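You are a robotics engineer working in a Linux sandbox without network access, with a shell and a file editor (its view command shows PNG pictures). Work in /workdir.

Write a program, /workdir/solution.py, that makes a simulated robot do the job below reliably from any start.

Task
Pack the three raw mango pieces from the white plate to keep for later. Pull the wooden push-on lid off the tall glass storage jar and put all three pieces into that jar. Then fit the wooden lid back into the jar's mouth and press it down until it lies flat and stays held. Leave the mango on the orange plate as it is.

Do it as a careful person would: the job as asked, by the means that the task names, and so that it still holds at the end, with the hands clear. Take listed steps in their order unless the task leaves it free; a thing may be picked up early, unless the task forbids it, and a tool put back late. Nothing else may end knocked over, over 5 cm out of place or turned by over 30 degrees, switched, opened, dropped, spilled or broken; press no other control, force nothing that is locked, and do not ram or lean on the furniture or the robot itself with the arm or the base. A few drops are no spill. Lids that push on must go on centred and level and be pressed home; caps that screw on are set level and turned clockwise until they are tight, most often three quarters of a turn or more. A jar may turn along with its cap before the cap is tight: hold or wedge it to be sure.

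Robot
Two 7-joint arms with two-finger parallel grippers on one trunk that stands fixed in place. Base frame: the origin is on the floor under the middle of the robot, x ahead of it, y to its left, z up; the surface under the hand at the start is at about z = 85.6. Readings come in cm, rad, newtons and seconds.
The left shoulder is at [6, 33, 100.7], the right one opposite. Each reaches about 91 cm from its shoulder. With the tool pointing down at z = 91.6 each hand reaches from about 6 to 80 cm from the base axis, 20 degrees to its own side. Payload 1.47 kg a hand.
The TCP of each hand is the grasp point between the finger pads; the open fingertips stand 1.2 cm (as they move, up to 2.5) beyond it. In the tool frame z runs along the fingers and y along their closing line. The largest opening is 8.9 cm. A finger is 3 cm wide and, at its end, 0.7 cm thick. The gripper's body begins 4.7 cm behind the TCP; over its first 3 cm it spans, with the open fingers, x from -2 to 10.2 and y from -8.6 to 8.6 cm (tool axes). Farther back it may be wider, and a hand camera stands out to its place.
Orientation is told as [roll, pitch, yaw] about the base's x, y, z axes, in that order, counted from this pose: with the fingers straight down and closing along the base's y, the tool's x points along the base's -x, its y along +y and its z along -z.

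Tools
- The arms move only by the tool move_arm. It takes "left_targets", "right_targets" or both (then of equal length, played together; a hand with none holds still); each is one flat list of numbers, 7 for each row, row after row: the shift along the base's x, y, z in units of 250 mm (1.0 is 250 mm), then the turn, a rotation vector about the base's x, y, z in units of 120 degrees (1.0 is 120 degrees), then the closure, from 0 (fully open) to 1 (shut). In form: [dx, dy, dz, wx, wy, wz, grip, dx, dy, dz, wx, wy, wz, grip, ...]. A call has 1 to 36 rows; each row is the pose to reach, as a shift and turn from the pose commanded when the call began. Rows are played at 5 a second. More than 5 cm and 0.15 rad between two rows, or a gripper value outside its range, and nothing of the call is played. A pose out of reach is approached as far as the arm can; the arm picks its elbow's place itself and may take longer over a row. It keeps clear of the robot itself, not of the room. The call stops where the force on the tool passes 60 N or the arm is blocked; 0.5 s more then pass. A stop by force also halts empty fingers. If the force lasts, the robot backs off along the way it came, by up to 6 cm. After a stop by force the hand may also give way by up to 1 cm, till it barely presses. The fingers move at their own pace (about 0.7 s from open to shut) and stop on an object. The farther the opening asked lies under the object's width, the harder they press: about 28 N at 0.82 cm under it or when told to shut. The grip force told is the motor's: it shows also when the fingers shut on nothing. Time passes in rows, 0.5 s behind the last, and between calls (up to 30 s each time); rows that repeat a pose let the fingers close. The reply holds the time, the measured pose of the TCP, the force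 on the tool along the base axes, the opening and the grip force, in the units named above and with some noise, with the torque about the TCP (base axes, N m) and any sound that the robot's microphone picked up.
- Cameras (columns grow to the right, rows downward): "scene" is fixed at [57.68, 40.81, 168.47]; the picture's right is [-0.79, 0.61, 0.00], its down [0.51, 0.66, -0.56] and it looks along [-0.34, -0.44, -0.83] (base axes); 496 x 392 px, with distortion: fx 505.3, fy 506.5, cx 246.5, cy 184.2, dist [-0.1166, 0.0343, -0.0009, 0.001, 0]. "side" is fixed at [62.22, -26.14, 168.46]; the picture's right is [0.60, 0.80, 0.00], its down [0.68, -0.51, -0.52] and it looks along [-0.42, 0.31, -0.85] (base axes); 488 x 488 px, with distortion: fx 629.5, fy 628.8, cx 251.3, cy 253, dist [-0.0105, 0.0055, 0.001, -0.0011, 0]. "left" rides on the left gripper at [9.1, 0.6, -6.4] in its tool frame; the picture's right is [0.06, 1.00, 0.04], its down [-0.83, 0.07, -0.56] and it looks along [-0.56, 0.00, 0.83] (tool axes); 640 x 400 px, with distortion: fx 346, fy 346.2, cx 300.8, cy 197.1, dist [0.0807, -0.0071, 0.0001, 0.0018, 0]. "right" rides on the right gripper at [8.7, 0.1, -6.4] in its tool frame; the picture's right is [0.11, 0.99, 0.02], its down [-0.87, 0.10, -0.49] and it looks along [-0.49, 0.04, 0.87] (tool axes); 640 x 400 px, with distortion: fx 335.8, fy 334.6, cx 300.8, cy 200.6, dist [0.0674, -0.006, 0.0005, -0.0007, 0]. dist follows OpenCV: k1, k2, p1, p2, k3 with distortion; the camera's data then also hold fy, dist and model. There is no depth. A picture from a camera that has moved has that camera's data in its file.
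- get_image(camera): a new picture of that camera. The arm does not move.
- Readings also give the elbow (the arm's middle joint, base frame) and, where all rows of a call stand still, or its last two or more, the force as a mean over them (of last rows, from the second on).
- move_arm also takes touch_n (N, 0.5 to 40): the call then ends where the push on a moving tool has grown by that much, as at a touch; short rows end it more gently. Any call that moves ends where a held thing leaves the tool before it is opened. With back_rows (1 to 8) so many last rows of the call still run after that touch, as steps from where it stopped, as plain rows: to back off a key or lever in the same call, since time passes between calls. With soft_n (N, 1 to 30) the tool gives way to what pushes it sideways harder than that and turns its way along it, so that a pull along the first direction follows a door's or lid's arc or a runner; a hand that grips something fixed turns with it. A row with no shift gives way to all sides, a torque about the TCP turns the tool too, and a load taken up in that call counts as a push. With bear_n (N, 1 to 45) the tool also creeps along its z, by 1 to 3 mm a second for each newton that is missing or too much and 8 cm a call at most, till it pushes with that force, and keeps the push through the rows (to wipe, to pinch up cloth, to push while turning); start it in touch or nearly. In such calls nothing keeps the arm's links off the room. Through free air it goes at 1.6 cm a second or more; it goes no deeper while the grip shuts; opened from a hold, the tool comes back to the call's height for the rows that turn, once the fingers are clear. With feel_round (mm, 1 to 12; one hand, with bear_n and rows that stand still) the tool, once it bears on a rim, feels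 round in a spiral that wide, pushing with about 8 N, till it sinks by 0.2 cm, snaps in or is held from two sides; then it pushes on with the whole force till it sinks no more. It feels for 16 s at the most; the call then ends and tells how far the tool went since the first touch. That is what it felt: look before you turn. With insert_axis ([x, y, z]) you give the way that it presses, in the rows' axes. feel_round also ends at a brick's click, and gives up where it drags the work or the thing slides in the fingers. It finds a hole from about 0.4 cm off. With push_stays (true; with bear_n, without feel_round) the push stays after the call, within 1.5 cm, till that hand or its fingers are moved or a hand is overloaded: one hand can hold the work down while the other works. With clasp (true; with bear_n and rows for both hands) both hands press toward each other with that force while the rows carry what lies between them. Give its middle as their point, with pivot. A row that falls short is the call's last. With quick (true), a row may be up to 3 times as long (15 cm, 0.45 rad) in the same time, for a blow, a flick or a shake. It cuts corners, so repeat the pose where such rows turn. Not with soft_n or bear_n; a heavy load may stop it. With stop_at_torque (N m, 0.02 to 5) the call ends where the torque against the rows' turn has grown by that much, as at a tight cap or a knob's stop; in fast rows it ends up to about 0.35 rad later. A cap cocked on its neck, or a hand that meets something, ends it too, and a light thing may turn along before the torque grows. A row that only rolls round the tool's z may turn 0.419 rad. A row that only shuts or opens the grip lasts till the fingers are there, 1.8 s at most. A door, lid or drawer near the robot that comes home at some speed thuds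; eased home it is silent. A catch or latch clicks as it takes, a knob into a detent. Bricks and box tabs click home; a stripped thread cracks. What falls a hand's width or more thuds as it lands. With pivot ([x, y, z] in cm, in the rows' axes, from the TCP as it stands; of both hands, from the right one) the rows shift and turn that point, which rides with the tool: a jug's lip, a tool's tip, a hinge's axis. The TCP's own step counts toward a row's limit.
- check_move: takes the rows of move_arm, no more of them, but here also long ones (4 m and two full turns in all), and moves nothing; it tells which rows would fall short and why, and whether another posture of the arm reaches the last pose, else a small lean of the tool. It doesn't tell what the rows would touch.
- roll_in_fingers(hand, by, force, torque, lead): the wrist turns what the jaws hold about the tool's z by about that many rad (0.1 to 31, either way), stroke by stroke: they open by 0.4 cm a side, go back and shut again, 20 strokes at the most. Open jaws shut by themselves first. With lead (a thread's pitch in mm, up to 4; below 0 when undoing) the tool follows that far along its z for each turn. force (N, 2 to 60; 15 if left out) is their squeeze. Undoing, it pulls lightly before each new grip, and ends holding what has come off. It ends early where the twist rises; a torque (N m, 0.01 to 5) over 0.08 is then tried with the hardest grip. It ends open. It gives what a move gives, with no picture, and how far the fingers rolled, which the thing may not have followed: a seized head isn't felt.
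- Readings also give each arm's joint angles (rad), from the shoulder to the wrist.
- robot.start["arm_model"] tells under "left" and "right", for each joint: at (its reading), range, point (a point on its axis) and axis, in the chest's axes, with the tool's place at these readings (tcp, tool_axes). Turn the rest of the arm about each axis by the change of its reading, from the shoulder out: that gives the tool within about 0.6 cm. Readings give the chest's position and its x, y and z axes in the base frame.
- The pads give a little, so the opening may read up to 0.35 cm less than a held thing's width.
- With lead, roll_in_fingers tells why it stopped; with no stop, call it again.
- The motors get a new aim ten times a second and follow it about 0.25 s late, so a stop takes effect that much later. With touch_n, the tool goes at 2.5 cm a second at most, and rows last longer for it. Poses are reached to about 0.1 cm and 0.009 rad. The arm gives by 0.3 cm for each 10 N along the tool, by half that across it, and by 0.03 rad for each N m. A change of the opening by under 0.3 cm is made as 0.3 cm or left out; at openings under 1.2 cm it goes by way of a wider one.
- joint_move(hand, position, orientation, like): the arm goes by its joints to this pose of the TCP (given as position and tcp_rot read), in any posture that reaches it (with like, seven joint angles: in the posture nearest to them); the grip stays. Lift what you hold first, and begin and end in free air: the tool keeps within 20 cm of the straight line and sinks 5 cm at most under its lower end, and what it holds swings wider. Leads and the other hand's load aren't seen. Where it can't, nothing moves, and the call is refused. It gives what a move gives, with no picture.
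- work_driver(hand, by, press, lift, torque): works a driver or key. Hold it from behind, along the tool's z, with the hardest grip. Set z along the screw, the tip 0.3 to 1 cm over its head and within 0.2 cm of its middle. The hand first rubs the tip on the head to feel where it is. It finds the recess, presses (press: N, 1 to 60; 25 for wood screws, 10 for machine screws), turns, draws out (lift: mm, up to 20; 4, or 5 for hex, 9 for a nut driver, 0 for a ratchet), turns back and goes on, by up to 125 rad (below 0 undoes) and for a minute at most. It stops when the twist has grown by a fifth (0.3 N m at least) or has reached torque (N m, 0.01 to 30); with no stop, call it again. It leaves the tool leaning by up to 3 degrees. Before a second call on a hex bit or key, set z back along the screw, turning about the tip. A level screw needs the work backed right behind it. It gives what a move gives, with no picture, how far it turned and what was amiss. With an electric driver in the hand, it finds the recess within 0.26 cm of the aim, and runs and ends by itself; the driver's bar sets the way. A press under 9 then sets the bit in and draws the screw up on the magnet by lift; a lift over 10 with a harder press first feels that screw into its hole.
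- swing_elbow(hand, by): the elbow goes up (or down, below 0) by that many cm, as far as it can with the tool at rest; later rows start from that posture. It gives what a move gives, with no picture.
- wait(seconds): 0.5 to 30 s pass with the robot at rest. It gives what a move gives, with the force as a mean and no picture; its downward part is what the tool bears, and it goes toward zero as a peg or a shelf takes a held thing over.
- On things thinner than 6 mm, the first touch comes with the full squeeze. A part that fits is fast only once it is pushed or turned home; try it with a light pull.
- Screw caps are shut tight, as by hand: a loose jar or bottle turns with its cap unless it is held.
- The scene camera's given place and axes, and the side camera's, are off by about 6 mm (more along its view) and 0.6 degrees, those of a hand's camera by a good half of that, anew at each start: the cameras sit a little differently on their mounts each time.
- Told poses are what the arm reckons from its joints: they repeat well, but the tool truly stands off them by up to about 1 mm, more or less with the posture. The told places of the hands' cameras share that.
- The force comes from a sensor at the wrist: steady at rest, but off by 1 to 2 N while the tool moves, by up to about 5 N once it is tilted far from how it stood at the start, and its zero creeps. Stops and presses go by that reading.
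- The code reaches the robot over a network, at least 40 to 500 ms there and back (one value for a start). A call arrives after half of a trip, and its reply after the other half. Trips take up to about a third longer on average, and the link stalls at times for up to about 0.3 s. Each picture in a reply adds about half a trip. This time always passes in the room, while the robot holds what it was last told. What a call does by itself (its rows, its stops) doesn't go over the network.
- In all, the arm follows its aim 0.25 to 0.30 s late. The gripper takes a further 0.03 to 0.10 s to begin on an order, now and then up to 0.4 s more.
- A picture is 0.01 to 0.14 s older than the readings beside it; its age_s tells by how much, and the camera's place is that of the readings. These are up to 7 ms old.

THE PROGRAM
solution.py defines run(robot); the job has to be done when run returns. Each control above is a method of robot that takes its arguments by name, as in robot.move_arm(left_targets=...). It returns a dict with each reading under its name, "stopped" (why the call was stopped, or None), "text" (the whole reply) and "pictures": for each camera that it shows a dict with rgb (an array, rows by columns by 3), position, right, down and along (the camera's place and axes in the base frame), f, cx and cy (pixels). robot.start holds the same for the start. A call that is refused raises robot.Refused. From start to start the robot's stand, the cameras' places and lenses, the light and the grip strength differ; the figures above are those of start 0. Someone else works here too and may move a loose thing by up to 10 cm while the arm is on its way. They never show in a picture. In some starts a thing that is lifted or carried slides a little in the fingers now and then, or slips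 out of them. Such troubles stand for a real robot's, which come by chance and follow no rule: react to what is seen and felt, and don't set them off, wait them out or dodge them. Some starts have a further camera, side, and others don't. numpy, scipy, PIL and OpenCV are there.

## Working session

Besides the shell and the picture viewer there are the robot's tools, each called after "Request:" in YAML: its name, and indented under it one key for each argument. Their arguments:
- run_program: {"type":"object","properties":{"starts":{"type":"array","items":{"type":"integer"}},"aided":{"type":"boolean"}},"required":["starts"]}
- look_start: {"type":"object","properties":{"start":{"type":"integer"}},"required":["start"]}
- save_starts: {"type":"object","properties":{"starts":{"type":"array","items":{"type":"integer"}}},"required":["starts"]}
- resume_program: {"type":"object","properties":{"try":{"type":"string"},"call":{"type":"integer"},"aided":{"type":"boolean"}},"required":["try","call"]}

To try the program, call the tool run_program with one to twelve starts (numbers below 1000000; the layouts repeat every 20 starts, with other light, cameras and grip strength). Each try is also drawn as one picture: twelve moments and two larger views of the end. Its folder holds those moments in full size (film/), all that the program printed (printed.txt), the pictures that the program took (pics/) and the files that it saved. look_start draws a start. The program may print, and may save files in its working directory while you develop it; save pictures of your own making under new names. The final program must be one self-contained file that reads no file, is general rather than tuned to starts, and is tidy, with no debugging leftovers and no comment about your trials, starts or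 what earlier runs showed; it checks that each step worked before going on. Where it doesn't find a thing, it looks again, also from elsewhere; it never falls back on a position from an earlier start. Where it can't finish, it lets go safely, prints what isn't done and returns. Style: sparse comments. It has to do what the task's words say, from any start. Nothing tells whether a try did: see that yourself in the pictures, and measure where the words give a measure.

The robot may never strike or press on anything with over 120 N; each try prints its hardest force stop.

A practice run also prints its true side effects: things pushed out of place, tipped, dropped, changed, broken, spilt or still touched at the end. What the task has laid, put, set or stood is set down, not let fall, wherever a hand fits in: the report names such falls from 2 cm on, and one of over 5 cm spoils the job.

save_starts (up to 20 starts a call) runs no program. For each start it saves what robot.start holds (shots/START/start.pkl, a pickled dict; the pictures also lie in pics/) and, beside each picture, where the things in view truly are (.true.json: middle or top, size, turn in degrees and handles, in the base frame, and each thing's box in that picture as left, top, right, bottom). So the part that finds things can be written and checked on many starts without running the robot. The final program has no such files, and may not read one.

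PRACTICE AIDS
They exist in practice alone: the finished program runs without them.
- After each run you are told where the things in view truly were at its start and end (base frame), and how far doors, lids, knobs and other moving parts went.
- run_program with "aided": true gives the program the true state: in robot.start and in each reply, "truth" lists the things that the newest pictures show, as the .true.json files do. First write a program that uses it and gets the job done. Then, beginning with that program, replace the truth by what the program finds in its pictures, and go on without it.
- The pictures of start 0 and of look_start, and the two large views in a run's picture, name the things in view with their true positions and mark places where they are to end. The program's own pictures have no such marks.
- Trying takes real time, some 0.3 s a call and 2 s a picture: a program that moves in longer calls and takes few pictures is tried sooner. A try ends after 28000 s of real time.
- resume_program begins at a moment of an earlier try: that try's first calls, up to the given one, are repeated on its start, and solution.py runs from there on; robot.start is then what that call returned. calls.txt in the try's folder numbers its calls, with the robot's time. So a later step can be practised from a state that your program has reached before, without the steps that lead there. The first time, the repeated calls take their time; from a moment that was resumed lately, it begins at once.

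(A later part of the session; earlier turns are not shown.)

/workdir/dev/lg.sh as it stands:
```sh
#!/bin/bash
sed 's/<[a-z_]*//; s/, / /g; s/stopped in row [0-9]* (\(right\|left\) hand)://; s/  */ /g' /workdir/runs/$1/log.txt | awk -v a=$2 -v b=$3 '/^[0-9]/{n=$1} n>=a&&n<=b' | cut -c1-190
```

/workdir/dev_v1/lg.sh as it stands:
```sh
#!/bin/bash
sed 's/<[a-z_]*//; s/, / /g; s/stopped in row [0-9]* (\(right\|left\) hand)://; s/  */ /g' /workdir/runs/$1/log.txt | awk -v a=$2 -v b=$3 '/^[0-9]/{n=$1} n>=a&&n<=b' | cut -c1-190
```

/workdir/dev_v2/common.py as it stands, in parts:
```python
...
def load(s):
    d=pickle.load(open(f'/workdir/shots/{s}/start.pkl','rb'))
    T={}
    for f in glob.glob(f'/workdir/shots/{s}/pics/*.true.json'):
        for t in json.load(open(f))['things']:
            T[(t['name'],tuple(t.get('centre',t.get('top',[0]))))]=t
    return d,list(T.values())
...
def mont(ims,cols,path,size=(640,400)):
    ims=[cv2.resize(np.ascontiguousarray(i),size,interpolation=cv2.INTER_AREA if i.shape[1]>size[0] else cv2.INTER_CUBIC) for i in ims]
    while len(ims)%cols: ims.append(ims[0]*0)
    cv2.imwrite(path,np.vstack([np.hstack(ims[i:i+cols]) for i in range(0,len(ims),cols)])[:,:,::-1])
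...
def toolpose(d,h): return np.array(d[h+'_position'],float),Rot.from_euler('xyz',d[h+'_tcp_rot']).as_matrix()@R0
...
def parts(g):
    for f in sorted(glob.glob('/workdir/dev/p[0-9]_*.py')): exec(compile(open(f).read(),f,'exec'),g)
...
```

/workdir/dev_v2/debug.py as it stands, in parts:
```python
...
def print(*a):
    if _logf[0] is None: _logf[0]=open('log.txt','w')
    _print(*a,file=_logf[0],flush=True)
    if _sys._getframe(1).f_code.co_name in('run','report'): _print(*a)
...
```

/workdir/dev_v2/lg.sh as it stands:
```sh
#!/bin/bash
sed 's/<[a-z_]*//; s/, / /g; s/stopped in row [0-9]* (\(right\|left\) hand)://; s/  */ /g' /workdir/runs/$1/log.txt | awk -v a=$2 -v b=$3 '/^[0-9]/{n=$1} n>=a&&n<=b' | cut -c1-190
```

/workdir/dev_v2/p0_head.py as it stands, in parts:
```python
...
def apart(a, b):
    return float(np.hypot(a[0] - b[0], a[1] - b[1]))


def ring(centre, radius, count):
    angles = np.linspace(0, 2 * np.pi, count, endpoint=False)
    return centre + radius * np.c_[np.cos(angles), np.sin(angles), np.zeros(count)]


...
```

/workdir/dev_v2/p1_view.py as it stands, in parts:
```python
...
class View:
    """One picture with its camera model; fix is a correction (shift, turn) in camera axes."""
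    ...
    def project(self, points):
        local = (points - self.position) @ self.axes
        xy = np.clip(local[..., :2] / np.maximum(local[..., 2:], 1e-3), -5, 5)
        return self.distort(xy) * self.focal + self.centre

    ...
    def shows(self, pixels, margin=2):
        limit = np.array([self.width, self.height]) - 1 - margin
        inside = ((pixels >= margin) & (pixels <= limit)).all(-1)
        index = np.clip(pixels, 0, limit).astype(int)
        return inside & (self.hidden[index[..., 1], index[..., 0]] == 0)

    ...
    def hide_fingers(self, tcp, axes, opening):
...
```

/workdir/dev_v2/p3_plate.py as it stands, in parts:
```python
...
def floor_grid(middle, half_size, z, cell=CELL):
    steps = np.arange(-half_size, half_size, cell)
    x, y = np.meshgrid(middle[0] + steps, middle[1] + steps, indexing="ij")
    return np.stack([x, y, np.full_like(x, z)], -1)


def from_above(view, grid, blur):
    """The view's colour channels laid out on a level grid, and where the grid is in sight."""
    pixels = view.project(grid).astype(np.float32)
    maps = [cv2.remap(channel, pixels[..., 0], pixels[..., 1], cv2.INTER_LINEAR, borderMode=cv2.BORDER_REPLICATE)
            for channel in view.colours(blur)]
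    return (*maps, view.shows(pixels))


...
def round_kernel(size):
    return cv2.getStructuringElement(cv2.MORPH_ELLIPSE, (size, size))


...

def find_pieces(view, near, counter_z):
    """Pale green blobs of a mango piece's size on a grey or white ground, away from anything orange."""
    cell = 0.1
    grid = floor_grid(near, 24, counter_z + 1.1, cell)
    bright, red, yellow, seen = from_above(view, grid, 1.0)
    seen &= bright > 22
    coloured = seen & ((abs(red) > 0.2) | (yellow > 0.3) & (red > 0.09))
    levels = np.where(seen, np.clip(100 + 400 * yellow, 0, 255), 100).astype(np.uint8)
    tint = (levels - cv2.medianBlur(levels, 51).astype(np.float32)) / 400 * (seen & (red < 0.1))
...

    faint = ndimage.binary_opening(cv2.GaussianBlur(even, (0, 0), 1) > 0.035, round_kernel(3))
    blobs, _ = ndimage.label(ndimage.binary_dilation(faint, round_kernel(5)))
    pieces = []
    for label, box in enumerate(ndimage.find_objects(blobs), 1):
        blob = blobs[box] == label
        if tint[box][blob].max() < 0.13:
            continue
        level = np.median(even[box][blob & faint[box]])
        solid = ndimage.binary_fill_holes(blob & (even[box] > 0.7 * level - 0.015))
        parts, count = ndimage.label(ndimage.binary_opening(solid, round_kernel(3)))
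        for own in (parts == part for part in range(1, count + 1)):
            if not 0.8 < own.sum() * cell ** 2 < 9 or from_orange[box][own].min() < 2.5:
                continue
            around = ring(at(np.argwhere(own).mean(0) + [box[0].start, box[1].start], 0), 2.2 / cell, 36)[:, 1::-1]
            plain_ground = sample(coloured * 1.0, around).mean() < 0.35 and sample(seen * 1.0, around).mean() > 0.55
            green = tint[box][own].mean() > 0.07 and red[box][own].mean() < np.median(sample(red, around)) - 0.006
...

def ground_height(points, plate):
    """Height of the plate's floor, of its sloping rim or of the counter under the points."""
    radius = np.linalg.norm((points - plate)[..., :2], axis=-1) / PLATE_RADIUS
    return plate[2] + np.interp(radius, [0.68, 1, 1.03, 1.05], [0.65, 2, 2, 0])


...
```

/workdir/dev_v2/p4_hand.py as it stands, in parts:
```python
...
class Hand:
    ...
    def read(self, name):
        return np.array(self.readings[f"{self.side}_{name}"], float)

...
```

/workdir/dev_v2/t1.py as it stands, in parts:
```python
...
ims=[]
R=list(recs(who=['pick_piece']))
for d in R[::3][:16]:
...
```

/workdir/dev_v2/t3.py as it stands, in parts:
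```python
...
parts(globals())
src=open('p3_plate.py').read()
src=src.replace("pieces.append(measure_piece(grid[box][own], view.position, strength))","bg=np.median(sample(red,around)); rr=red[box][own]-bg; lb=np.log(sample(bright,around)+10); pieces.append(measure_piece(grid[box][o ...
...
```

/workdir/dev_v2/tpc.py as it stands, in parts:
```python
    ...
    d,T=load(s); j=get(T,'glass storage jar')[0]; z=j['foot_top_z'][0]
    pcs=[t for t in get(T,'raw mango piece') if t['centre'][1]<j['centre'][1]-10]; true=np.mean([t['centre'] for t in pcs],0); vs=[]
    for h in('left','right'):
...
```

```bash
cd /workdir/dev; cat p1_view.py p2_lid.py; sed -n 95,185p p5_job.py
```

```text
# ---------------------------------------------------------------- cameras

class View:
    """One picture with its camera model; fix is a correction (shift, turn) in camera axes."""

    def __init__(self, picture, fix=np.zeros(6)):
        self.rgb = np.asarray(picture["rgb"], np.float32)
        self.height, self.width = self.rgb.shape[:2]
        axes = np.array([picture["right"], picture["down"], picture["along"]], float).T
        self.position = np.array(picture["position"], float) + axes @ fix[:3]
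        self.axes = axes @ Rotation.from_rotvec(fix[3:]).as_matrix()
        self.focal = np.array([picture["f"], picture.get("fy", picture["f"])], float)
        self.centre = np.array([picture["cx"], picture["cy"]], float)
        self.dist = np.array(picture.get("dist", np.zeros(5)), float)
        self.hidden = np.zeros((self.height, self.width), np.uint8)

    def distort(self, xy):
        k1, k2, p1, p2, k3 = self.dist
        x, y = xy[..., 0], xy[..., 1]
        r2 = np.minimum(x * x + y * y, 3.0)
        gain = 1 + r2 * (k1 + r2 * (k2 + r2 * k3))
        return np.stack([x * gain + 2 * p1 * x * y + p2 * (r2 + 2 * x * x),
                         y * gain + 2 * p2 * x * y + p1 * (r2 + 2 * y * y)], -1)

    def project(self, points):
        local = (points - self.position) @ self.axes
        xy = np.clip(local[..., :2] / np.maximum(local[..., 2:], 1e-3), -5, 5)
        return self.distort(xy) * self.focal + self.centre

    def rays(self, pixels):
        seen = (np.asarray(pixels, float) - self.centre) / self.focal
        xy = seen.copy()
        for _ in range(12):
            xy += 0.9 * (seen - self.distort(xy))
        return unit(np.concatenate([xy, np.ones_like(xy[..., :1])], -1)) @ self.axes.T

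    def shows(self, pixels, margin=2):
        limit = np.array([self.width, self.height]) - 1 - margin
        inside = ((pixels >= margin) & (pixels <= limit)).all(-1)
        index = np.clip(pixels, 0, limit).astype(int)
        return inside & (self.hidden[index[..., 1], index[..., 0]] == 0)

    def hide(self, points):
        if ((points - self.position) @ self.axes[:, 2]).min() > 0.5:
            cv2.fillConvexPoly(self.hidden, cv2.convexHull(self.project(points).astype(np.int32)), 1)

    def hide_fingers(self, tcp, axes, opening):
        tip = tip_length(opening)
        profile = [(-0.15, tip + 0.1), (0.9, tip + 0.1), (1.4, tip - 2), (-0.15, tip - 5.5), (1.6, tip - 5.5)]
        knuckle = [(0, tip - 3.5), (2.2, tip - 3.5), (4, tip - 5.5), (0, tip - 5.5)]
        for side in (-1, 1):
            for part in (profile, knuckle):
                corners = [(x, side * (opening / 2 + y), z) for y, z in part for x in (-1.7, 1.7)]
                self.hide(tcp + np.array(corners) @ axes.T)

    def colours(self, blur):
        """Brightness, redness and yellowness; the last two are zero on grey."""
        rgb = cv2.GaussianBlur(self.rgb, (0, 0), blur)
        logs = np.log(rgb + 6)
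        bright = rgb.mean(2)
        red, yellow = logs[..., 0] - logs[..., 1], logs[..., 1] - logs[..., 2]
        grey = (abs(red) < 0.16) & (abs(yellow) < 0.24)
        # The colour cast varies with brightness and fades where the picture is overexposed.
        steps = [70, 110, 150, 180, 205, 220, 232, 240, 246, 251, 256]
        bands = [grey & (bright >= low) & (bright < high) for low, high in zip(steps, steps[1:])]
        casts = [[np.median(c[band]) for c in (bright, red, yellow)] for band in bands if band.sum() > 1200]
        levels, red_cast, yellow_cast = np.array([cast for cast in casts if cast[0] < 255] + [[255, 0, 0]]).T
        return bright, red - np.interp(bright, levels, red_cast), yellow - np.interp(bright, levels, yellow_cast)


def sample(image, pixels):
    return ndimage.map_coordinates(image, [pixels[..., 1], pixels[..., 0]], order=1, mode="nearest")


def steepest_rise(image, pixels, normals, span):
    """Along each normal: the pixel where the image rises fastest, and the size of that step."""
    steps = np.arange(-span - 2, span + 2.01, 0.25)
    lines = sample(image, pixels[:, None] + steps[:, None] * normals[:, None])
    slope = ndimage.gaussian_filter1d(lines, 3, axis=1, order=1)
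    best = slope[:, 8:-8].argmax(1) + 8
    rows = np.arange(len(pixels))
    return pixels + steps[best, None] * normals, lines[rows, best + 8] - lines[rows, best - 8]


def finger_outline(opening):
    """Points on both fingers' outlines, the outline's direction there, and the finger's side."""
    points, tangents, sides = [], [], []
    for side in (-1, 1):
        for edge in FINGER_EDGES:
            a, b = (np.array(edge) + [0, opening / 2, 0]) * [1, side, 1]
            count = 4 + int(6 * np.linalg.norm(b - a))
            points += list(np.linspace(a, b, count))
            tangents += [side * unit(b - a)] * count
            sides += [side] * count
    return np.array(points), np.array(tangents), np.array(sides)


def calibrate(picture, tcp, axes, opening):
    """Correct a hand camera's pose by its open fingers. Returns the fix and the share that fits."""
    points, tangents, sides = finger_outline(opening)
    points, tangents = tcp + points @ axes.T, tangents @ axes.T
    view = View(picture)
    grey = cv2.GaussianBlur(view.rgb.max(2), (0, 0), 0.7)
    pixels = view.project(points)
    normals = unit(view.project(points + 0.01 * tangents) - pixels)[:, ::-1] * [-1, 1]

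    found = pixels.copy()
    light = np.clip(grey, 20, 100)
    shifts = np.mgrid[-50:51:2, -50:51:2].reshape(2, -1).T
    for side in (-1, 1):
        own = sides == side
        moved = pixels[own] + shifts[:, None]
        inner = np.maximum(sample(light, moved - 4 * normals[own]), sample(light, moved - 9 * normals[own]))
        contrast = (sample(light, moved + 4 * normals[own]) - inner) * view.shows(moved)
        found[own] += shifts[contrast.sum(1).argmax()]

    def misfit(fix):
        return ((View(picture, fix).project(points) - found) * normals).sum(1)

    spread = np.array([0.2, 0.2, 0.5, 0.002, 0.002, 0.003])
    fix, good = np.zeros(6), view.shows(found)
    for span in (7, 4, 3, 3):
        fix = least_squares(lambda f: np.r_[misfit(f)[good], 0.5 * f / spread], fix,
                            loss="soft_l1", f_scale=0.5, x_scale=spread).x
        found, step = steepest_rise(grey, View(picture, fix).project(points), normals, span)
        good = view.shows(found, 4) & (step > 20)
    return fix, (good & (abs(misfit(fix)) < 1)).sum() / max(view.shows(found, 4).sum(), 60)


# ---------------------------------------------------------------- the lid

# Side of the wooden disc with its rounded edge: (depth under the top, radius less the full one).
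LID_PROFILE = np.array([(0, -0.4), (0.03, -0.25), (0.12, -0.12), (0.25, -0.03),
                        (0.4, 0), (0.8, 0), (1.2, 0), (LID_DISC, -0.02)])


def woodiness(view):
    bright, red, yellow = view.colours(0.8)
    tint = np.clip(yellow + np.clip(red, -0.1, 0.2), 0, 0.7)
    return tint * np.clip((0.5 - red) / 0.2, 0, 1) * np.clip((bright - 25) / 25, 0, 1)


def lid_misfit(origins, rays, lid):
    """How far each ray passes outside the lid, in about pixels."""
    turn = swing(lid.lean)
    origins, rays = (origins - lid.top) @ turn, rays @ turn
    reach = -(LID_PROFILE[:, 0] + origins[:, 2:]) / np.minimum(rays[:, 2:], -0.02)
    offset = origins[:, None, :2] + reach[..., None] * rays[:, None, :2]
    distance = np.linalg.norm(offset, axis=2) + 1e-9
    outward = (offset * rays[:, None, :2]).sum(2) / distance
    slant = abs(rays[:, 2:]) / np.hypot(outward, rays[:, 2:])
    gap = ((distance - lid.radius - LID_PROFILE[:, 1]) * slant).min(1)
    return 330 * gap / np.linalg.norm(origins, axis=1)


def lid_edges(view, wood, lid, span):
    """Rays to the wood's edge near where the lid should show, and how much of it is in view."""
    circles = np.vstack([ring(-depth * UP, lid.radius + less, 60) for depth, less in LID_PROFILE])
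    outline = view.project(lid.top + circles @ swing(lid.lean).T)
    hull = cv2.convexHull(outline.astype(np.float32))[:, 0].astype(float)
    hull = np.vstack([hull, hull[:1]])
    length = np.r_[0, np.linalg.norm(np.diff(hull, axis=0), axis=1).cumsum()]
    places = np.linspace(0, length[-1], 100, endpoint=False)
    pixels = np.c_[np.interp(places, length, hull[:, 0]), np.interp(places, length, hull[:, 1])]
    inward = unit(np.roll(pixels, -1, 0) - np.roll(pixels, 1, 0) + 1e-9)[:, ::-1] * [-1, 1]
    usable = view.shows(pixels, 4)
    if unit(view.position - lid.top)[2] < 0.5:
        # Seen from low down, the plug shows under the disc.
        usable &= inward[:, 1] > -0.4
    found, step = steepest_rise(wood, pixels, inward, span)
    return view.rays(found[usable & (step > 0.06)]), usable.sum()


def fit_lid(views, guess, spans, free_radius=False, free_lean=False):
    """Fit the lid's outline in the views; its share tells how much of the outline fits."""
    def varied(change):
        return Lid(guess.top + change[:3], guess.radius + free_radius * change[3] / 5,
                   guess.lean + free_lean * 10 * at(change[4:], 0))

    woods = [woodiness(view) for view in views]
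    change = np.zeros(6)
    for span in spans:
        edges = [lid_edges(view, wood, varied(change), span) for view, wood in zip(views, woods)]
        rays = np.vstack([e[0] for e in edges])
        origins = np.vstack([np.tile(view.position, (len(e[0]), 1)) for view, e in zip(views, edges)])
        if len(rays) < 20:
            return guess._replace(share=0.0)
        change = least_squares(lambda c: np.r_[softened(lid_misfit(origins, rays, varied(c)), span / 4), c[3:]],
                               change, max_nfev=25).x
    lid = varied(change)
    close = abs(lid_misfit(origins, rays, lid)) < 1.8
    return lid._replace(share=close.sum() / max(sum(e[1] for e in edges), 55 * len(views)))


def lid_candidates(view, radius, may_lean=False):
    """Wood-coloured discs of the lid's shape, each with its brightness against the picture's."""
    wood = woodiness(view)
    bright = view.rgb.mean(2)
    compass = ring(np.zeros(3), 1, 48)[:, :2]
    result = []
    for level in (0.2, 0.36):
        mask = cv2.morphologyEx((wood > level).astype(np.uint8), cv2.MORPH_CLOSE, np.ones((3, 3)))
        depth = cv2.distanceTransform(np.pad(mask, 1), cv2.DIST_L2, 5)[1:-1, 1:-1].copy()
        for _ in range(8):
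            _, size, _, seed = cv2.minMaxLoc(depth)
            if size < 10:
                break
            cv2.circle(depth, seed, int(1.5 * size), 0, -1)
            if any(np.linalg.norm(view.project(lid.top) - seed) < size for lid, _ in result):
                continue
            lines = np.array(seed) + np.arange(0, 3 * size)[:, None] * compass[:, None]
            lengths = (sample(mask.astype(np.float32), lines) < 0.5).argmax(1)
            border = lines[np.arange(len(lines)), lengths]
            usable = (lengths > 0) & view.shows(border)
            if usable.sum() < 20:
                continue
            rays = view.rays(border[usable])
            origins = np.tile(view.position, (len(rays), 1))
            spread = np.percentile(np.linalg.norm(rays - view.rays(seed), axis=1), 60)
            rough = least_squares(lambda top: softened(lid_misfit(origins, rays, Lid(top, radius)), 2),
                                  view.position + view.rays(seed) * radius / spread + 0.7 * UP, max_nfev=25)
            if np.median(abs(rough.fun)) > 2.2:
                continue
            lid = fit_lid([view], Lid(rough.x, radius), (8, 5, 3), free_lean=may_lean)
            if lid.share > 0.65:
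                patch = sample(bright, np.array(seed) + 0.6 * size * compass)
                result.append((lid, np.median(patch) / np.percentile(bright, 75)))
    return sorted(result, key=lambda candidate: -candidate[1])

        """Look at the white plate, following it if it has been moved."""
        for distance, turn in ((30, 0), (40, 25), (48, -25), (55, 0)):
            view = self.view_of(self.plate if distance < 50 else at(self.jar, self.counter_z), distance, turn)
            plate, score = find_plate(view, self.plate, self.counter_z)
            if score > 0.5:
                moved, self.plate = apart(plate, self.plate), plate
                return self.view_of(plate, 30) if moved > 3 or distance > 30 else view
        raise Failed("the white plate was not found")

    # ------------------------------------------------------------ the jar

    def holds_jar(self):
        return self.left.holds(2 * self.radius - 0.7, FULL_OPEN)

    def choose_approach(self):
        """From the left, with the wrist well clear of its own shoulder."""
        self.approach = next((azimuth for azimuth in range(-65, -95, -2)
                              if apart(self.jar - 34 * heading(azimuth), SHOULDER["left"]) > 27), -95)

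    def beside_jar(self, gap, depth=5.5, **options):
        along = heading(self.approach)
        self.left.raise_elbow()
        return self.left.move(self.jar - gap * along - depth * UP, self.approach + 180, 90 * along, **options)

    def jar_stayed(self, views):
        """Measure the jar anew; False if it is gone or has moved far."""
        lid = self.track_lid(views, Lid(self.jar, self.radius), 2.5)
        if lid is None:
            return False
        if abs(lid.radius - self.radius) > 0.06:
            self.radius = lid.radius
        moved, self.jar = apart(lid.top, self.jar), lid.top
        self.counter_z = lid.top[2] - JAR_HEIGHT * self.radius / LID_RADIUS
        return moved < 2.5

    def hold_jar(self):
        for _ in range(6):
            if self.try_holding_jar():
                self.first_place = self.jar
                return
            self.release_jar()
            self.right.shift(12 * heading(self.approach))
            self.left.rise_to(self.counter_z + 22)
            self.locate_jar([self.view_of(self.jar, 38)])
        raise Failed("the jar could not be held")

    def try_holding_jar(self):
        left, right = self.left, self.right
        self.choose_approach()
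        along = heading(self.approach)
        if left.axes[2, 2] < -0.7:
            left.move(self.jar - 18 * along + 16 * UP, self.approach + 180)
        left.move(self.jar - 11 * along + 9 * UP, self.approach + 180, 90 * along)
        if abs(right.aim[1] - self.jar_yaw) > 60:
            right.move(np.minimum(self.jar + [-4, -22, 14], [50, 0, np.inf]), self.jar_yaw)
        if not self.jar_stayed([self.view_of(self.jar, 25)]):
            return False
        if not all(self.beside_jar(10, depth, step=0.5, touch_n=10) for depth in (-1, 5.5)):
            return False
        if not self.jar_stayed([left.look(), right.look()]) or not self.beside_jar(6, step=0.5, touch_n=6):
            return False
        lid = self.track_lid([right.look()], Lid(self.jar, self.radius))
        if lid is None or apart(lid.top, self.jar) > 0.6 or not self.beside_jar(0.25, step=0.5, touch_n=6):
            return False
        left.set_opening(0)
        return self.holds_jar()

    def release_jar(self):
        left = self.left
        if left.gap < FULL_OPEN:
            left.set_opening(FULL_OPEN)
        gap = apart(left.position, self.jar)
        if gap < 9 and left.position[2] < self.jar[2] + 4:
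            left.shift((gap - 10) * heading(self.approach), step=1.5)

    def slide_jar(self, target):
        """Slide the held jar over the counter."""
        left = self.left
        before = left.position
        left.shift(at(target - self.jar, 0.05), step=0.5, touch_n=8)
        self.jar = self.jar + at(left.position - before, 0)
        if not self.holds_jar():
            raise Failed("the jar slipped from the hand")

    def bring_jar_in_reach(self):
        hover = self.jar[2] + LID_HOVER
        if reachable(at(self.jar, hover)):
            return
        views = [self.right.look(), self.survey()]
        grid, clearance = free_counter(views, self.plate)
        way = np.linalg.norm((grid - self.jar)[..., :2], axis=2)
```

```bash
cd /workdir/dev; cat > t5.py <<'EOF'
from common import *
parts(globals())
import sys
def getview(f):
    d=pickle.load(open(f,'rb')); p=dict(d['pic']); p['rgb']=cv2.imdecode(d['png'],1)
    v=View(p,d['fix']); r=d['read']; h=d['cam']
    v.hide_fingers(*toolpose(r,h),r[h+'_width']); return v,d
if __name__=='__main__':
    view,d=getview('../runs/037_start111/c039.pkl')
    near=np.array([33.78,-8.85,86.6]); counter_z=d['cz']
    cell = 0.1
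    grid = floor_grid(near, 24, counter_z + 1.1, cell)
    bright, red, yellow, seen = from_above(view, grid, 1.0)
    seen &= bright > 22
    levels = np.where(seen, np.clip(100 + 400 * yellow, 0, 255), 100).astype(np.uint8)
    tint = (levels - cv2.medianBlur(levels, 51).astype(np.float32)) / 400 * (seen & (red < 0.1))
    even = tint * (bright + 20) / 170
    s=np.s_[228:253:2,226:256:2]
    print((100*tint[s]).round().astype(int)); print((100*even[s]).round().astype(int)); print((100*red[s]).round().astype(int)); print(bright[s].round().astype(int)); print((100*yellow[s]).round().astype(int))
EOF
python3 t5.py
```

```text
[[-1 -1 -2 -1 -1  0  1  2  2  3  4  3 -1  0  0]
 [-1 -2 -2 -2 -2 -1 -1 -1  0  2  4  3  0  0  1]
 [-1 -2 -2 -3 -3 -3 -3 -3 -2  0  3  3  2  0  0]
 [-2 -2 -3 -4 -4 -4 -3 -1  1  5  9 11 10  0  1]
 [-2 -2 -2  1  6 17 14 12 12 12 13 14 12  2  1]
 [-2  1 20 39 39 39 20 15 13 13 13 14 13  6  0]
 [-1  5 29 39 39 39 25 16 14 12 14 14 14  8 -1]
 [-2  4 19 39 39 39 39 20 16 14 14 12 11  4 -2]
 [-2  1 10 38 38 39 39 22 16 11  7  4  2  0 -2]
 [-2 -2  2 24 24 16  9  6  4  4  3  2  1  0 -3]
 [-1 -1 -2 -2 -2 -1  0  2  3  4  3  1  0  0 -2]
 [ 0 -1 -1 -1  0  0  1  2  2  4  3  2  0  0 -3]
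 [ 0  0  0  1  0  0  2  2  2  4  2  0  0  0 -3]]
[[-1 -1 -1 -1 -1  0  1  1  2  3  5  3 -1  0  0]
 [-1 -2 -2 -1 -1 -1 -1 -1  0  2  4  4  0  0  1]
 [-1 -1 -2 -2 -2 -2 -3 -2 -1  0  3  4  2  0  1]
 [-1 -2 -2 -3 -2 -2 -2 -1  1  4  8 11 11  0  2]
 [-2 -2 -1  0  4 10 12 11 11 12 13 14 13  2  1]
 [-1  0  8 12 12 17 17 13 12 12 13 14 14  7  0]
 [-1  2  9 12 12 13 18 15 13 12 14 14 15  9 -1]
 [-1  2  7 12 12 12 20 18 15 14 14 13 12  4 -3]
 [-1  1  4 11 12 13 14 18 15 11  7  4  2  0 -4]
 [-1 -2  1  9 10  9  6  5  5  4  3  2  1  1 -4]
 [-1 -1 -1 -2 -2 -1  0  1  3  4  3  1  1  0 -4]
 [ 0 -1 -1 -1  0  0  1  2  3  4  3  2  0  0 -4]
 [ 0  0  0  1  0  0  1  2  2  4  3  1  0  0 -4]]
[[  0  -1   1   0  -1  -1  -1  -1  -2  -2  -3  -2  -1  -1   0]
 [ -1   0   0  -1  -1  -1  -1  -2  -2  -2  -2  -2  -1   0  -1]
 [  0  -1  -1  -1  -1  -1  -2  -2  -2  -2  -2  -2  -1   0  -1]
 [ -1  -1  -1  -2  -1  -2  -2  -2  -3  -3  -4  -5  -4  -1  -1]
 [ -1  -1  -2  -4  -6  -8  -5  -5  -5  -5  -5  -5  -5  -2  -1]
 [ -1  -2 -11 -25 -31 -22  -8  -6  -5  -5  -5  -5  -5  -3   0]
 [ -1  -2 -16 -30 -34 -32 -12  -6  -5  -5  -5  -5  -5  -4   0]
 [ -1  -2 -10 -27 -33 -35 -20  -8  -6  -5  -5  -5  -4  -2   1]
 [ -2  -1  -7 -24 -34 -35 -31  -9  -6  -5  -4  -2  -1  -1   1]
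 [ -1  -1  -3 -16 -17 -13  -8  -4  -3  -3  -2  -1  -1  -1   0]
 [ -1  -1  -1  -1  -1  -1  -1  -2  -3  -2  -2  -1  -1   0   0]
 [ -1   0   0  -1  -1  -1  -1  -2  -2  -2  -2  -1   0   0   0]
 [  0   0   0  -1  -1  -1  -1  -1  -2  -2  -1   0   0   0   0]]
[[105 107 108 113 119 126 134 139 145 155 164 175 215 236 243]
 [107 109 109 111 115 121 126 131 137 150 162 171 198 238 245]
 [111 112 111 112 112 115 117 120 125 139 159 172 183 233 244]
 [112 109 105 102 100 101 102 108 119 131 143 148 158 220 246]
 [109 101  93  87  78  85 120 130 136 140 148 154 157 198 247]
 [103  80  45  34  34  55 126 135 139 146 152 157 160 182 246]
 [ 95  61  34  32  34  38 106 137 141 148 153 158 162 174 241]
 [ 95  61  40  31  34  34  67 131 142 153 156 158 165 185 237]
 [100  72  49  29  33  35  42 118 141 154 161 172 182 191 233]
 [109 100  83  47  55  76  99 138 157 164 171 179 186 191 227]
 [115 116 114 117 122 129 138 148 158 168 174 183 189 194 225]
 [117 121 121 123 127 130 136 143 155 165 175 184 191 197 225]
 [117 121 123 125 126 129 135 139 149 164 177 189 198 205 230]]
[[-1 -1 -2 -1 -1  0  1  2  2  3  4  3 -1  0  0]
 [-1 -2 -2 -2 -1 -1 -1 -1  1  2  4  3  0  0  1]
 [-1 -1 -2 -3 -3 -3 -3 -3 -2  0  3  3  2  0  1]
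 [-1 -2 -3 -3 -3 -3 -3 -1  1  5  9 11 11  0  1]
 [-2 -2 -2  1  7 17 14 12 12 13 13 14 13  2  1]
 [-2  1 20 46 59 50 20 15 13 13 13 14 13  6  0]
 [-1  5 30 50 59 64 25 16 14 13 14 14 14  8 -1]
 [-1  4 19 45 55 64 44 20 16 14 14 12 11  4 -2]
 [-1  2 11 43 53 57 60 23 16 11  7  4  2  0 -2]
 [-1 -2  2 24 24 16  9  6  5  4  3  2  1  1 -3]
 [ 0 -1 -1 -2 -2 -1  1  2  3  4  3  1  1  0 -2]
 [ 1  0 -1  0  0  0  1  2  3  4  3  2  0  0 -3]
 [ 0  0  0  1  1  1  2  2  3  4  2  1  0  0 -3]]
```

```bash
cd /workdir/dev; cat >> t5.py <<'EOF'
    faint = ndimage.binary_opening(cv2.GaussianBlur(even, (0, 0), 1) > 0.035, round_kernel(3))
    blobs, _ = ndimage.label(ndimage.binary_dilation(faint, round_kernel(5)))
    blob=blobs==blobs[240,240]; level=np.median(even[blob&faint]); print(blob.sum(),level)
    solid = ndimage.binary_fill_holes(blob & (even > 0.7 * level - 0.015))
    mont([np.dstack([np.clip(even*1500+60,0,255)]*3).astype(np.uint8)[120:360,120:360],np.dstack([faint*255,blob*255,solid*255]).astype(np.uint8)[120:360,120:360]],2,'/tmp/a.png',(600,600))
EOF
python3 t5.py | tail -1
```

```text
1031 0.04621554
```

View /tmp/a.png

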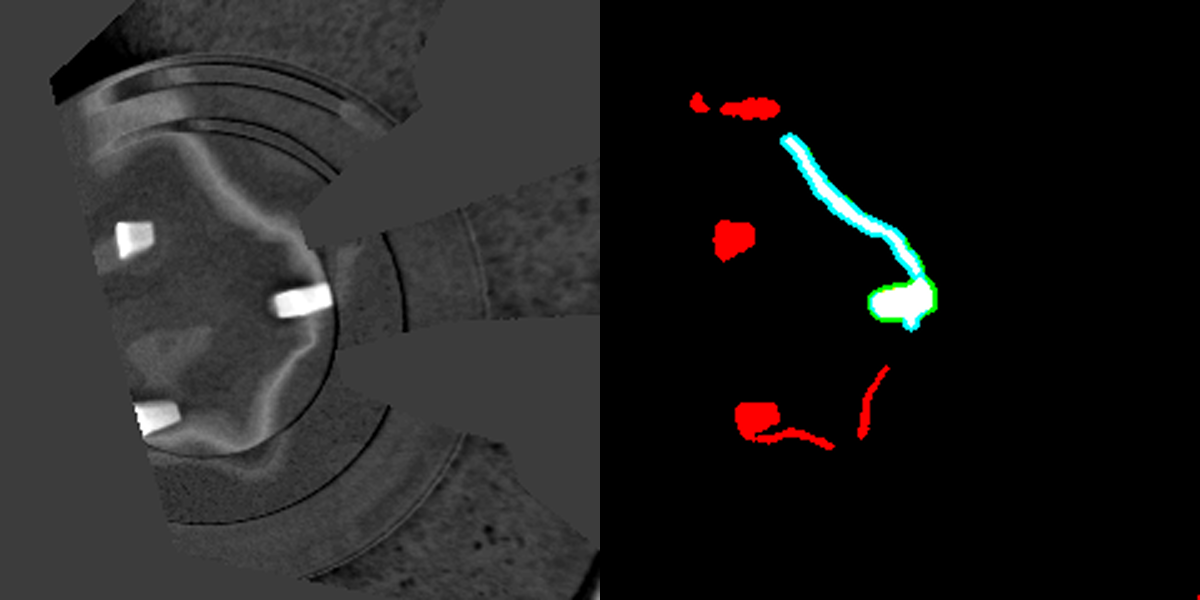

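```bash
cd /workdir/dev; nproc; cat > t6.py <<'EOF'
from t5 import *
import t5, inspect
from multiprocessing import Pool
src=open('p3_plate.py').read()
a=src.index('def find_pieces'); b=src.index('def ground_height')
old="level = np.median(even[box][blob & faint[box]])"
V={'old':old,
   'half':"level = np.median(even[box][blob & (even[box] > 0.4 * np.percentile(even[box][blob], 97))])",
   'w':"level = np.median(even[box][blob & (tint[box] > 0.07)])"}
F={}
for k,v in V.items():
    g=dict(t5.__dict__); exec(src[a:b].replace(old,v),g); F[k]=g['find_pieces']
def one(f):
    d=pickle.load(open(f,'rb'))
    if 'png' not in d or not('pick_piece' in d['who'] or 'survey' in d['who']): return None
    try: view,d=getview(f)
    except Exception as e: return None
    T=[t for t in d['truth'] or [] if t['name']=='raw mango piece' and apart(t['centre'],d['plate'])<9]
    T=[t for t in T if view.shows(view.project(ring(np.array(t['centre']),1.2,8))).all()]
    allT=[t for t in d['truth'] or [] if t['name']=='raw mango piece']
    return f,d['who'],T,allT,bool(d['truth']),{k:[tuple(p) for p in fn(view,d['plate'],d['cz']) if apart(p.middle,d['plate'])<12] for k,fn in F.items()}
if __name__=='__main__':
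    cv2.setNumThreads(1)
    fs=sorted(glob.glob('../runs/0[2-3]*/c*.pkl'))
    with Pool(os.cpu_count()) as p: R=[r for r in p.map(one,fs,8) if r]
    print(len(R))
    for k in V:
        miss=[];false=[];e=[]
        for f,w,T,allT,aid,res in R:
            if not aid: continue
            for t in T:
                m=[p for p in res[k] if apart(p[0],t['centre'])<1.2]
                if len(m)!=1: miss.append(f[8:])
                else: e.append([apart(m[0][0],t['centre']),abs((m[0][1]-t['yaw']+90)%180-90),m[0][2],m[0][3]])
            false+=[f[8:] for p in res[k] if min([apart(p[0],t['centre']) for t in allT]+[9])>1.5]
        print(k,len(e),'miss',miss,'false',false); print(np.percentile(e,[1,10,50,90,99,100],axis=0).T)
    for f,w,T,allT,aid,res in R:
        if not aid and len({len(v) for v in res.values()})>1: print(f,w,{k:len(v) for k,v in res.items()})
EOF
time python3 t6.py
```

```text
2
435
old 371 miss [] false []
[[ 0.01  0.04  0.1   0.21  0.59  0.62]
 [ 0.    1.    5.   14.   86.   89.  ]
 [ 0.79  0.99  1.12  1.25  1.49  1.96]
 [ 1.22  1.4   1.77  2.04  2.23  2.87]]
half 355 miss ['021_start28/c039.pkl', '031_start28/c039.pkl', '031_start28/c068.pkl', '031_start47/c039.pkl', '033_start52/c024.pkl', '033_start52/c041.pkl', '033_start52/c043.pkl', '033_start52/c045.pkl', '033_start52/c073.pkl', '033_start52/c075.pkl', '033_start52/c081.pkl', '033_start52/c083.pkl', '033_start52/c086.pkl', '033_start52/c104.pkl', '033_start52/c106.pkl', '033_start57/c094.pkl'] false []
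[[ 0.01  0.04  0.11  0.29  0.56  0.62]
 [ 0.    1.    7.   25.6  86.   89.  ]
 [ 0.48  0.89  1.04  1.15  1.28  1.47]
 [ 1.01  1.25  1.56  1.94  2.06  2.12]]
w 367 miss ['033_start52/c024.pkl', '033_start52/c043.pkl', '033_start52/c086.pkl', '033_start52/c104.pkl'] false []
[[ 0.01  0.04  0.1   0.27  0.6   0.65]
 [ 0.    1.    6.   23.   86.68 89.  ]
 [ 0.5   0.93  1.06  1.16  1.29  1.72]
 [ 1.03  1.28  1.61  1.95  2.09  2.64]]
../runs/032_start101/c016.pkl view_of<survey {'old': 4, 'half': 3, 'w': 3}
../runs/032_start101/c033.pkl view_of<survey {'old': 4, 'half': 3, 'w': 3}
../runs/032_start101/c063.pkl view_of<survey {'old': 3, 'half': 2, 'w': 2}
../runs/032_start103/c039.pkl pick_piece<fill_jar {'old': 3, 'half': 2, 'w': 3}
../runs/037_start111/c039.pkl pick_piece<fill_jar {'old': 1, 'half': 3, 'w': 3}
../runs/037_start112/c036.pkl pick_piece<fill_jar {'old': 2, 'half': 1, 'w': 2}
../runs/037_start114/c036.pkl pick_piece<fill_jar {'old': 2, 'half': 1, 'w': 1}
../runs/037_start114/c068.pkl pick_piece<fill_jar {'old': 2, 'half': 1, 'w': 2}
../runs/037_start116/c036.pkl pick_piece<fill_jar {'old': 2, 'half': 1, 'w': 2}
real	0m37.167s
user	1m3.014s
sys	0m9.171s
```

```bash
cd /workdir/dev; cat > t7.py <<'EOF'
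from t6 import *
ims=[]
for f in sys.argv[1:]:
    view,d=getview('../runs/'+f+'.pkl'); near=d['plate']; counter_z=d['cz']; cell=.1
    grid = floor_grid(near, 24, counter_z + 1.1, cell)
    bright, red, yellow, seen = from_above(view, grid, 1.0)
    seen &= bright > 22
    levels = np.where(seen, np.clip(100 + 400 * yellow, 0, 255), 100).astype(np.uint8)
    tint = (levels - cv2.medianBlur(levels, 51).astype(np.float32)) / 400 * (seen & (red < 0.1))
    even = tint * (bright + 20) / 170
    uv=view.project(grid).astype(np.float32); im=cv2.remap(view.rgb,uv[...,0],uv[...,1],1).astype(np.uint8)
    for p in find_pieces(view,near,counter_z):
        c=(p.middle-grid[0,0])[:2]/cell; cv2.circle(im,(int(c[1]),int(c[0])),16,(255,0,0),1); print(f,p)
    ims+=[im[120:360,120:360],np.dstack([np.clip(even*1000+40,0,255)]*3).astype(np.uint8)[120:360,120:360]]
mont(ims,4,'/tmp/a.png',(360,360))
EOF
python3 t7.py 032_start101/c033 032_start101/c063 037_start114/c036 033_start52/c024 037_start112/c036 032_start103/c039; ./lg.sh 032_start101 32 40 | cut -c1-260; grep -n "pieces_in" ../runs/032_start101/log.txt | cut -c1-260
```

```text
032_start101/c033 Piece(middle=array([ 52.56, -23.97,  86.53]), lengthwise=95.0, width=np.float64(1.1862479693794046), length=np.float64(1.3876009585914588))
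032_start101/c033 Piece(middle=array([ 55.17, -17.32,  86.53]), lengthwise=100.0, width=np.float64(1.001373979457677), length=np.float64(1.7574266462861277))
032_start101/c033 Piece(middle=array([ 59.43, -23.18,  86.53]), lengthwise=160.0, width=np.float64(1.3501402554498194), length=np.float64(2.1220112120609884))
032_start101/c033 Piece(middle=array([ 59.01, -24.29,  86.53]), lengthwise=165.0, width=np.float64(1.4610189387265105), length=np.float64(2.0445428625292537))
032_start101/c063 Piece(middle=array([ 52.59, -23.98,  86.53]), lengthwise=95.0, width=np.float64(1.1145394626105845), length=np.float64(1.39810429425394))
032_start101/c063 Piece(middle=array([ 59.45, -23.15,  86.53]), lengthwise=155.0, width=np.float64(1.3321917249666742), length=np.float64(2.295141550922207))
032_start101/c063 Piece(middle=array([ 58.96, -24.26,  86.53]), lengthwise=160.0, width=np.float64(1.5490593636237662), length=np.float64(2.0908173248206974))
032_start101/c063 Piece(middle=array([59.03,  2.61, 86.53]), lengthwise=185.0, width=np.float64(-0.07649592598132249), length=np.float64(0.8891583575305495))
037_start114/c036 Piece(middle=array([ 31.18, -26.31,  86.63]), lengthwise=90.0, width=np.float64(1.3218381175628404), length=np.float64(2.084088530532679))
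037_start114/c036 Piece(middle=array([ 35.74, -20.86,  86.63]), lengthwise=265.0, width=np.float64(0.992653578045899), length=np.float64(1.4908265523859119))
033_start52/c024 Piece(middle=array([ 35.45, -20.13,  86.15]), lengthwise=195.0, width=np.float64(0.7952197220217572), length=np.float64(1.3779144345491339))
033_start52/c024 Piece(middle=array([ 38.24, -13.68,  86.15]), lengthwise=195.0, width=np.float64(0.8389819240121059), length=np.float64(1.0346862724312145))
033_start52/c024 Piece(middle=array([ 42.5 , -20.  ,  86.15]), lengthwise=180.0, width=np.float64(0.9237231929588716), length=np.float64(1.2818775374316977))
037_start112/c036 Piece(middle=array([ 35.29, -19.76,  86.12]), lengthwise=95.0, width=np.float64(1.5013162527392516), length=np.float64(1.7887239005270033))
037_start112/c036 Piece(middle=array([ 37.97, -13.24,  86.12]), lengthwise=105.0, width=np.float64(1.055846686191354), length=np.float64(1.741211155069235))
032_start103/c039 Piece(middle=array([ 28.64, -18.11,  87.85]), lengthwise=95.0, width=np.float64(1.1960604503206738), length=np.float64(1.544656577747101))
032_start103/c039 Piece(middle=array([ 32.62, -12.06,  87.85]), lengthwise=90.0, width=np.float64(0.8889096064333134), length=np.float64(1.7867301075213198))
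032_start103/c039 Piece(middle=array([ 35.71, -19.05,  87.85]), lengthwise=90.0, width=np.float64(1.2136680621777103), length=np.float64(2.0739862044306143))
32 67.7 view_of R [57.35 -25.59 104.78] [ 0 0 115] F [-0.4 0.2 0.1] w 8.88 0.1 g8.90 e 129.01 
33 pic right view_of
 -> find_plate ([ 56.09 -20.88 85.43] 0.94)
 -> pieces_in (([ 55.16 -17.29 86.53] 100.00 0.98 1.77) ([ 59.43 -23.22 86.53] 160.00 1.33 2.15) ([ 59.02 -24.31 86.53] 165.00 1.44 2.02) ([ 52.56 -23.97 86.53] 100.00 1.19 1.44))
34 69.8 pick_piece R [53.23 -13.13 101.57] [ 0 0 115] F [0.2 0.2 -0.2] w 8.88 0.0 g8.90 e 129.21 
35 pic right pick_piece
 -> pieces_in (([ 55.12 -17.21 86.53] 105.00 1.01 1.86) ([ 52.46 -23.96 86.53] 95.00 1.10 1.48))
 -> plan_grip ([ 55.12 -17.21 86.08] -255 1.01 3.41)
36 71.6 pick_piece R [55.13 -17.2 100.59] [ 0 0 105] F [0.2 0.3 0.0] w 3.39 0.1 g3.41 e 129.01 
37 75.8 pick_piece R [55.13 -17.24 92.45] [ 0 0 105] F [0.1 -0.1 0.2] w 3.39 0.0 g3.41 e 128.4 
38 pic right pick_piece
 -> pieces_in (([ 55.18 -17.22 86.53] 100.00 1.00 1.74) ([ 52.58 -23.92 86.53] 105.00 1.26 1.60) ([ 59.72 -23.35 86.53] 105.00 1.17 2.04))
39 78.5 grip_piece R [55.12 -17.23 90.02] [ 0 0 105] F [0.1 0.2 0.1] w 3.39 0.1 g3.41 e 128.1 
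40 82.1 grip_piece R [55.18 -17.2 88.54] [ 0 0 105] F [0.0 0.0 0.6] w 3.39 0.1 g3.41 e 127.79 TOUCH
50:    -> pieces_in (([ 55.16 -17.29  86.53] 100.00 0.98 1.77) ([ 59.43 -23.22  86.53] 160.00 1.33 2.15) ([ 59.02 -24.31  86.53] 165.00 1.44 2.02) ([ 52.56 -23.97  86.53] 100.00 1.19 1.44))
53:    -> pieces_in (([ 55.12 -17.21  86.53] 105.00 1.01 1.86) ([ 52.46 -23.96  86.53] 95.00 1.10 1.48))
58:    -> pieces_in (([ 55.18 -17.22  86.53] 100.00 1.00 1.74) ([ 52.58 -23.92  86.53] 105.00 1.26 1.60) ([ 59.72 -23.35  86.53] 105.00 1.17 2.04))
87:    -> pieces_in (([ 59.45 -23.15  86.53] 155.00 1.33 2.30) ([ 58.96 -24.26  86.53] 160.00 1.55 2.09) ([ 52.59 -23.98  86.53] 95.00 1.11 1.40))
90:    -> pieces_in (([ 59.62 -23.42  86.53] 100.00 1.17 1.99) ([ 52.54 -23.96  86.53] 95.00 1.06 1.47))
95:    -> pieces_in (([ 59.64 -23.21  86.53] 100.00 1.08 2.01) ([ 52.58 -23.94  86.53] 100.00 1.19 1.39))
122:    -> pieces_in (([ 52.6  -23.97  86.53] 95.00 1.11 1.40))
125:    -> pieces_in (([ 52.63 -23.94  86.53] 110.00 1.15 1.44))
130:    -> pieces_in (([ 52.62 -23.9   86.53] 115.00 1.11 1.49))
155:    -> pieces_in ()
```

View /tmp/a.png

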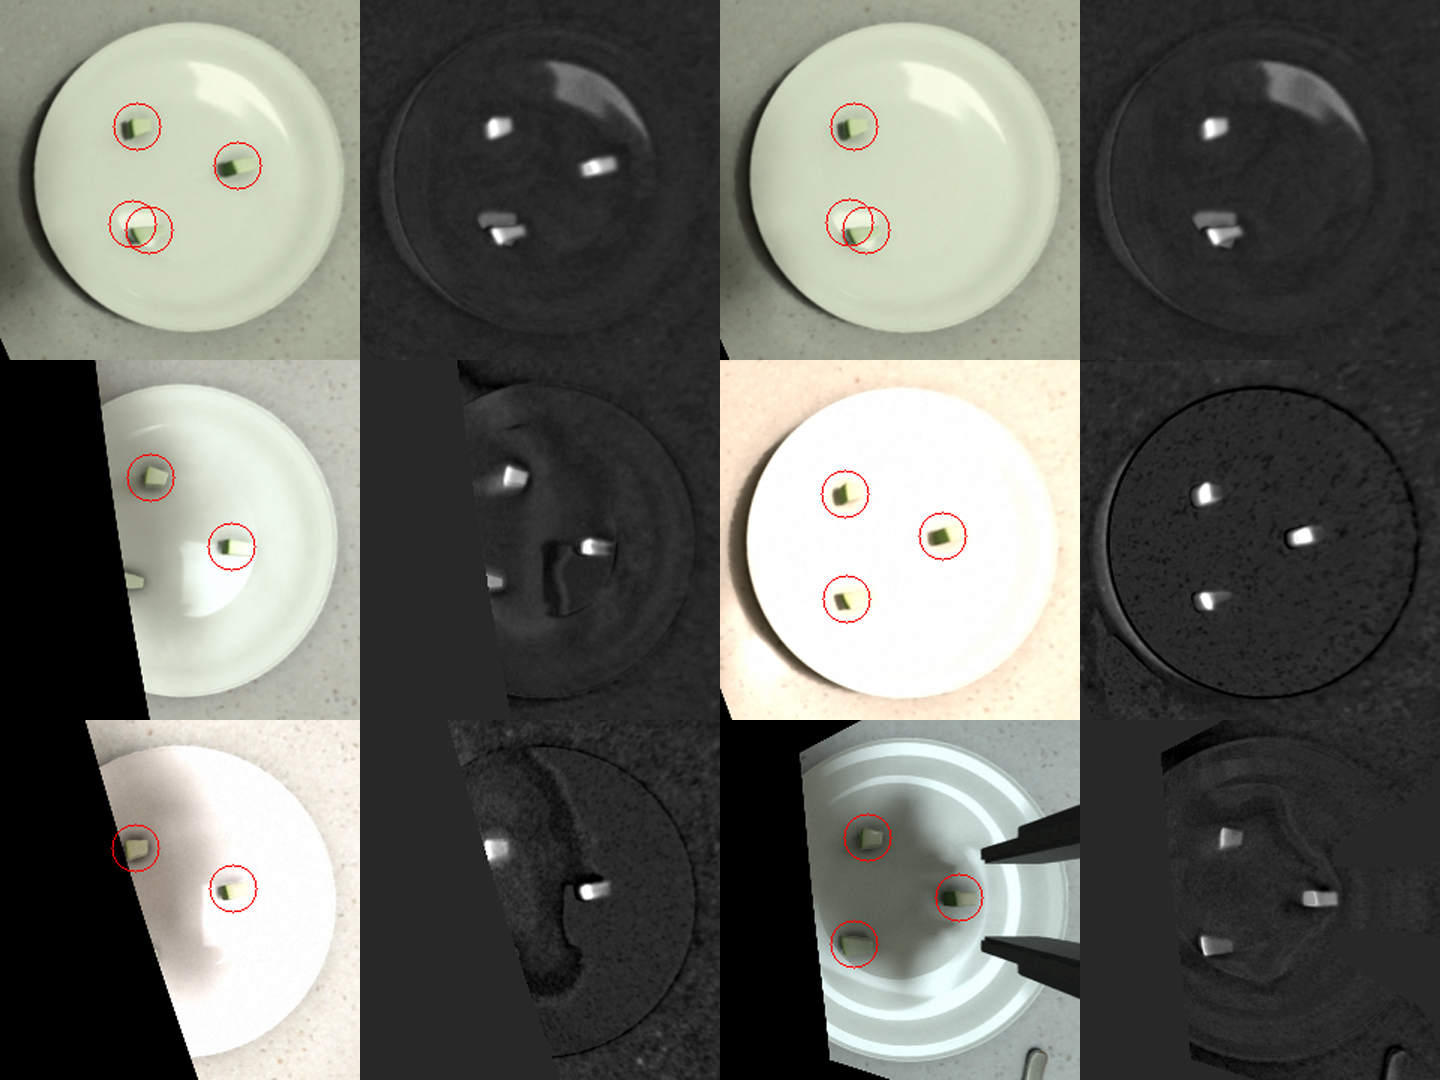

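```bash
cd /workdir/dev; python3 - <<'EOF'
s=open('t6.py').read()
a=s.index("   'half'"); b=s.index("F={}")
s=s[:a]+"""   't300':"level = np.median(np.sort(even[box][blob & faint[box]])[-300:])",
   't250':"level = np.median(np.sort(even[box][blob & faint[box]])[-250:])"}
"""+s[b:]
s=s.replace("0[2-3]*/c*.pkl","0[0-3]*/c*.pkl")
open('t6.py','w').write(s)
EOF
time python3 t6.py
```

```text
1019
old 1357 miss ['006_start13/c035.pkl', '015_start39/c098.pkl', '015_start44/c096.pkl'] false []
[[ 0.01  0.04  0.11  0.25  0.49  0.64]
 [ 0.    1.    4.   14.   79.88 89.  ]
 [ 0.82  0.99  1.12  1.24  1.45  1.96]
 [ 1.26  1.4   1.79  2.04  2.25  2.87]]
t300 1359 miss ['015_start39/c098.pkl'] false []
[[ 0.01  0.04  0.11  0.25  0.49  0.64]
 [ 0.    1.    4.   14.   79.   89.  ]
 [ 0.81  0.99  1.11  1.23  1.39  1.84]
 [ 1.26  1.4   1.77  2.03  2.18  2.87]]
t250 1359 miss ['015_start39/c098.pkl'] false []
[[ 0.01  0.04  0.11  0.26  0.52  0.64]
 [ 0.    1.    5.   15.   82.   89.  ]
 [ 0.8   0.98  1.1   1.21  1.34  1.72]
 [ 1.25  1.39  1.74  2.01  2.15  2.64]]
../runs/032_start101/c016.pkl view_of<survey {'old': 4, 't300': 3, 't250': 3}
../runs/032_start101/c033.pkl view_of<survey {'old': 4, 't300': 3, 't250': 3}
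../runs/032_start101/c063.pkl view_of<survey {'old': 3, 't300': 3, 't250': 2}
../runs/037_start111/c039.pkl pick_piece<fill_jar {'old': 1, 't300': 2, 't250': 3}
real	1m30.944s
user	2m31.130s
sys	0m23.053s
```

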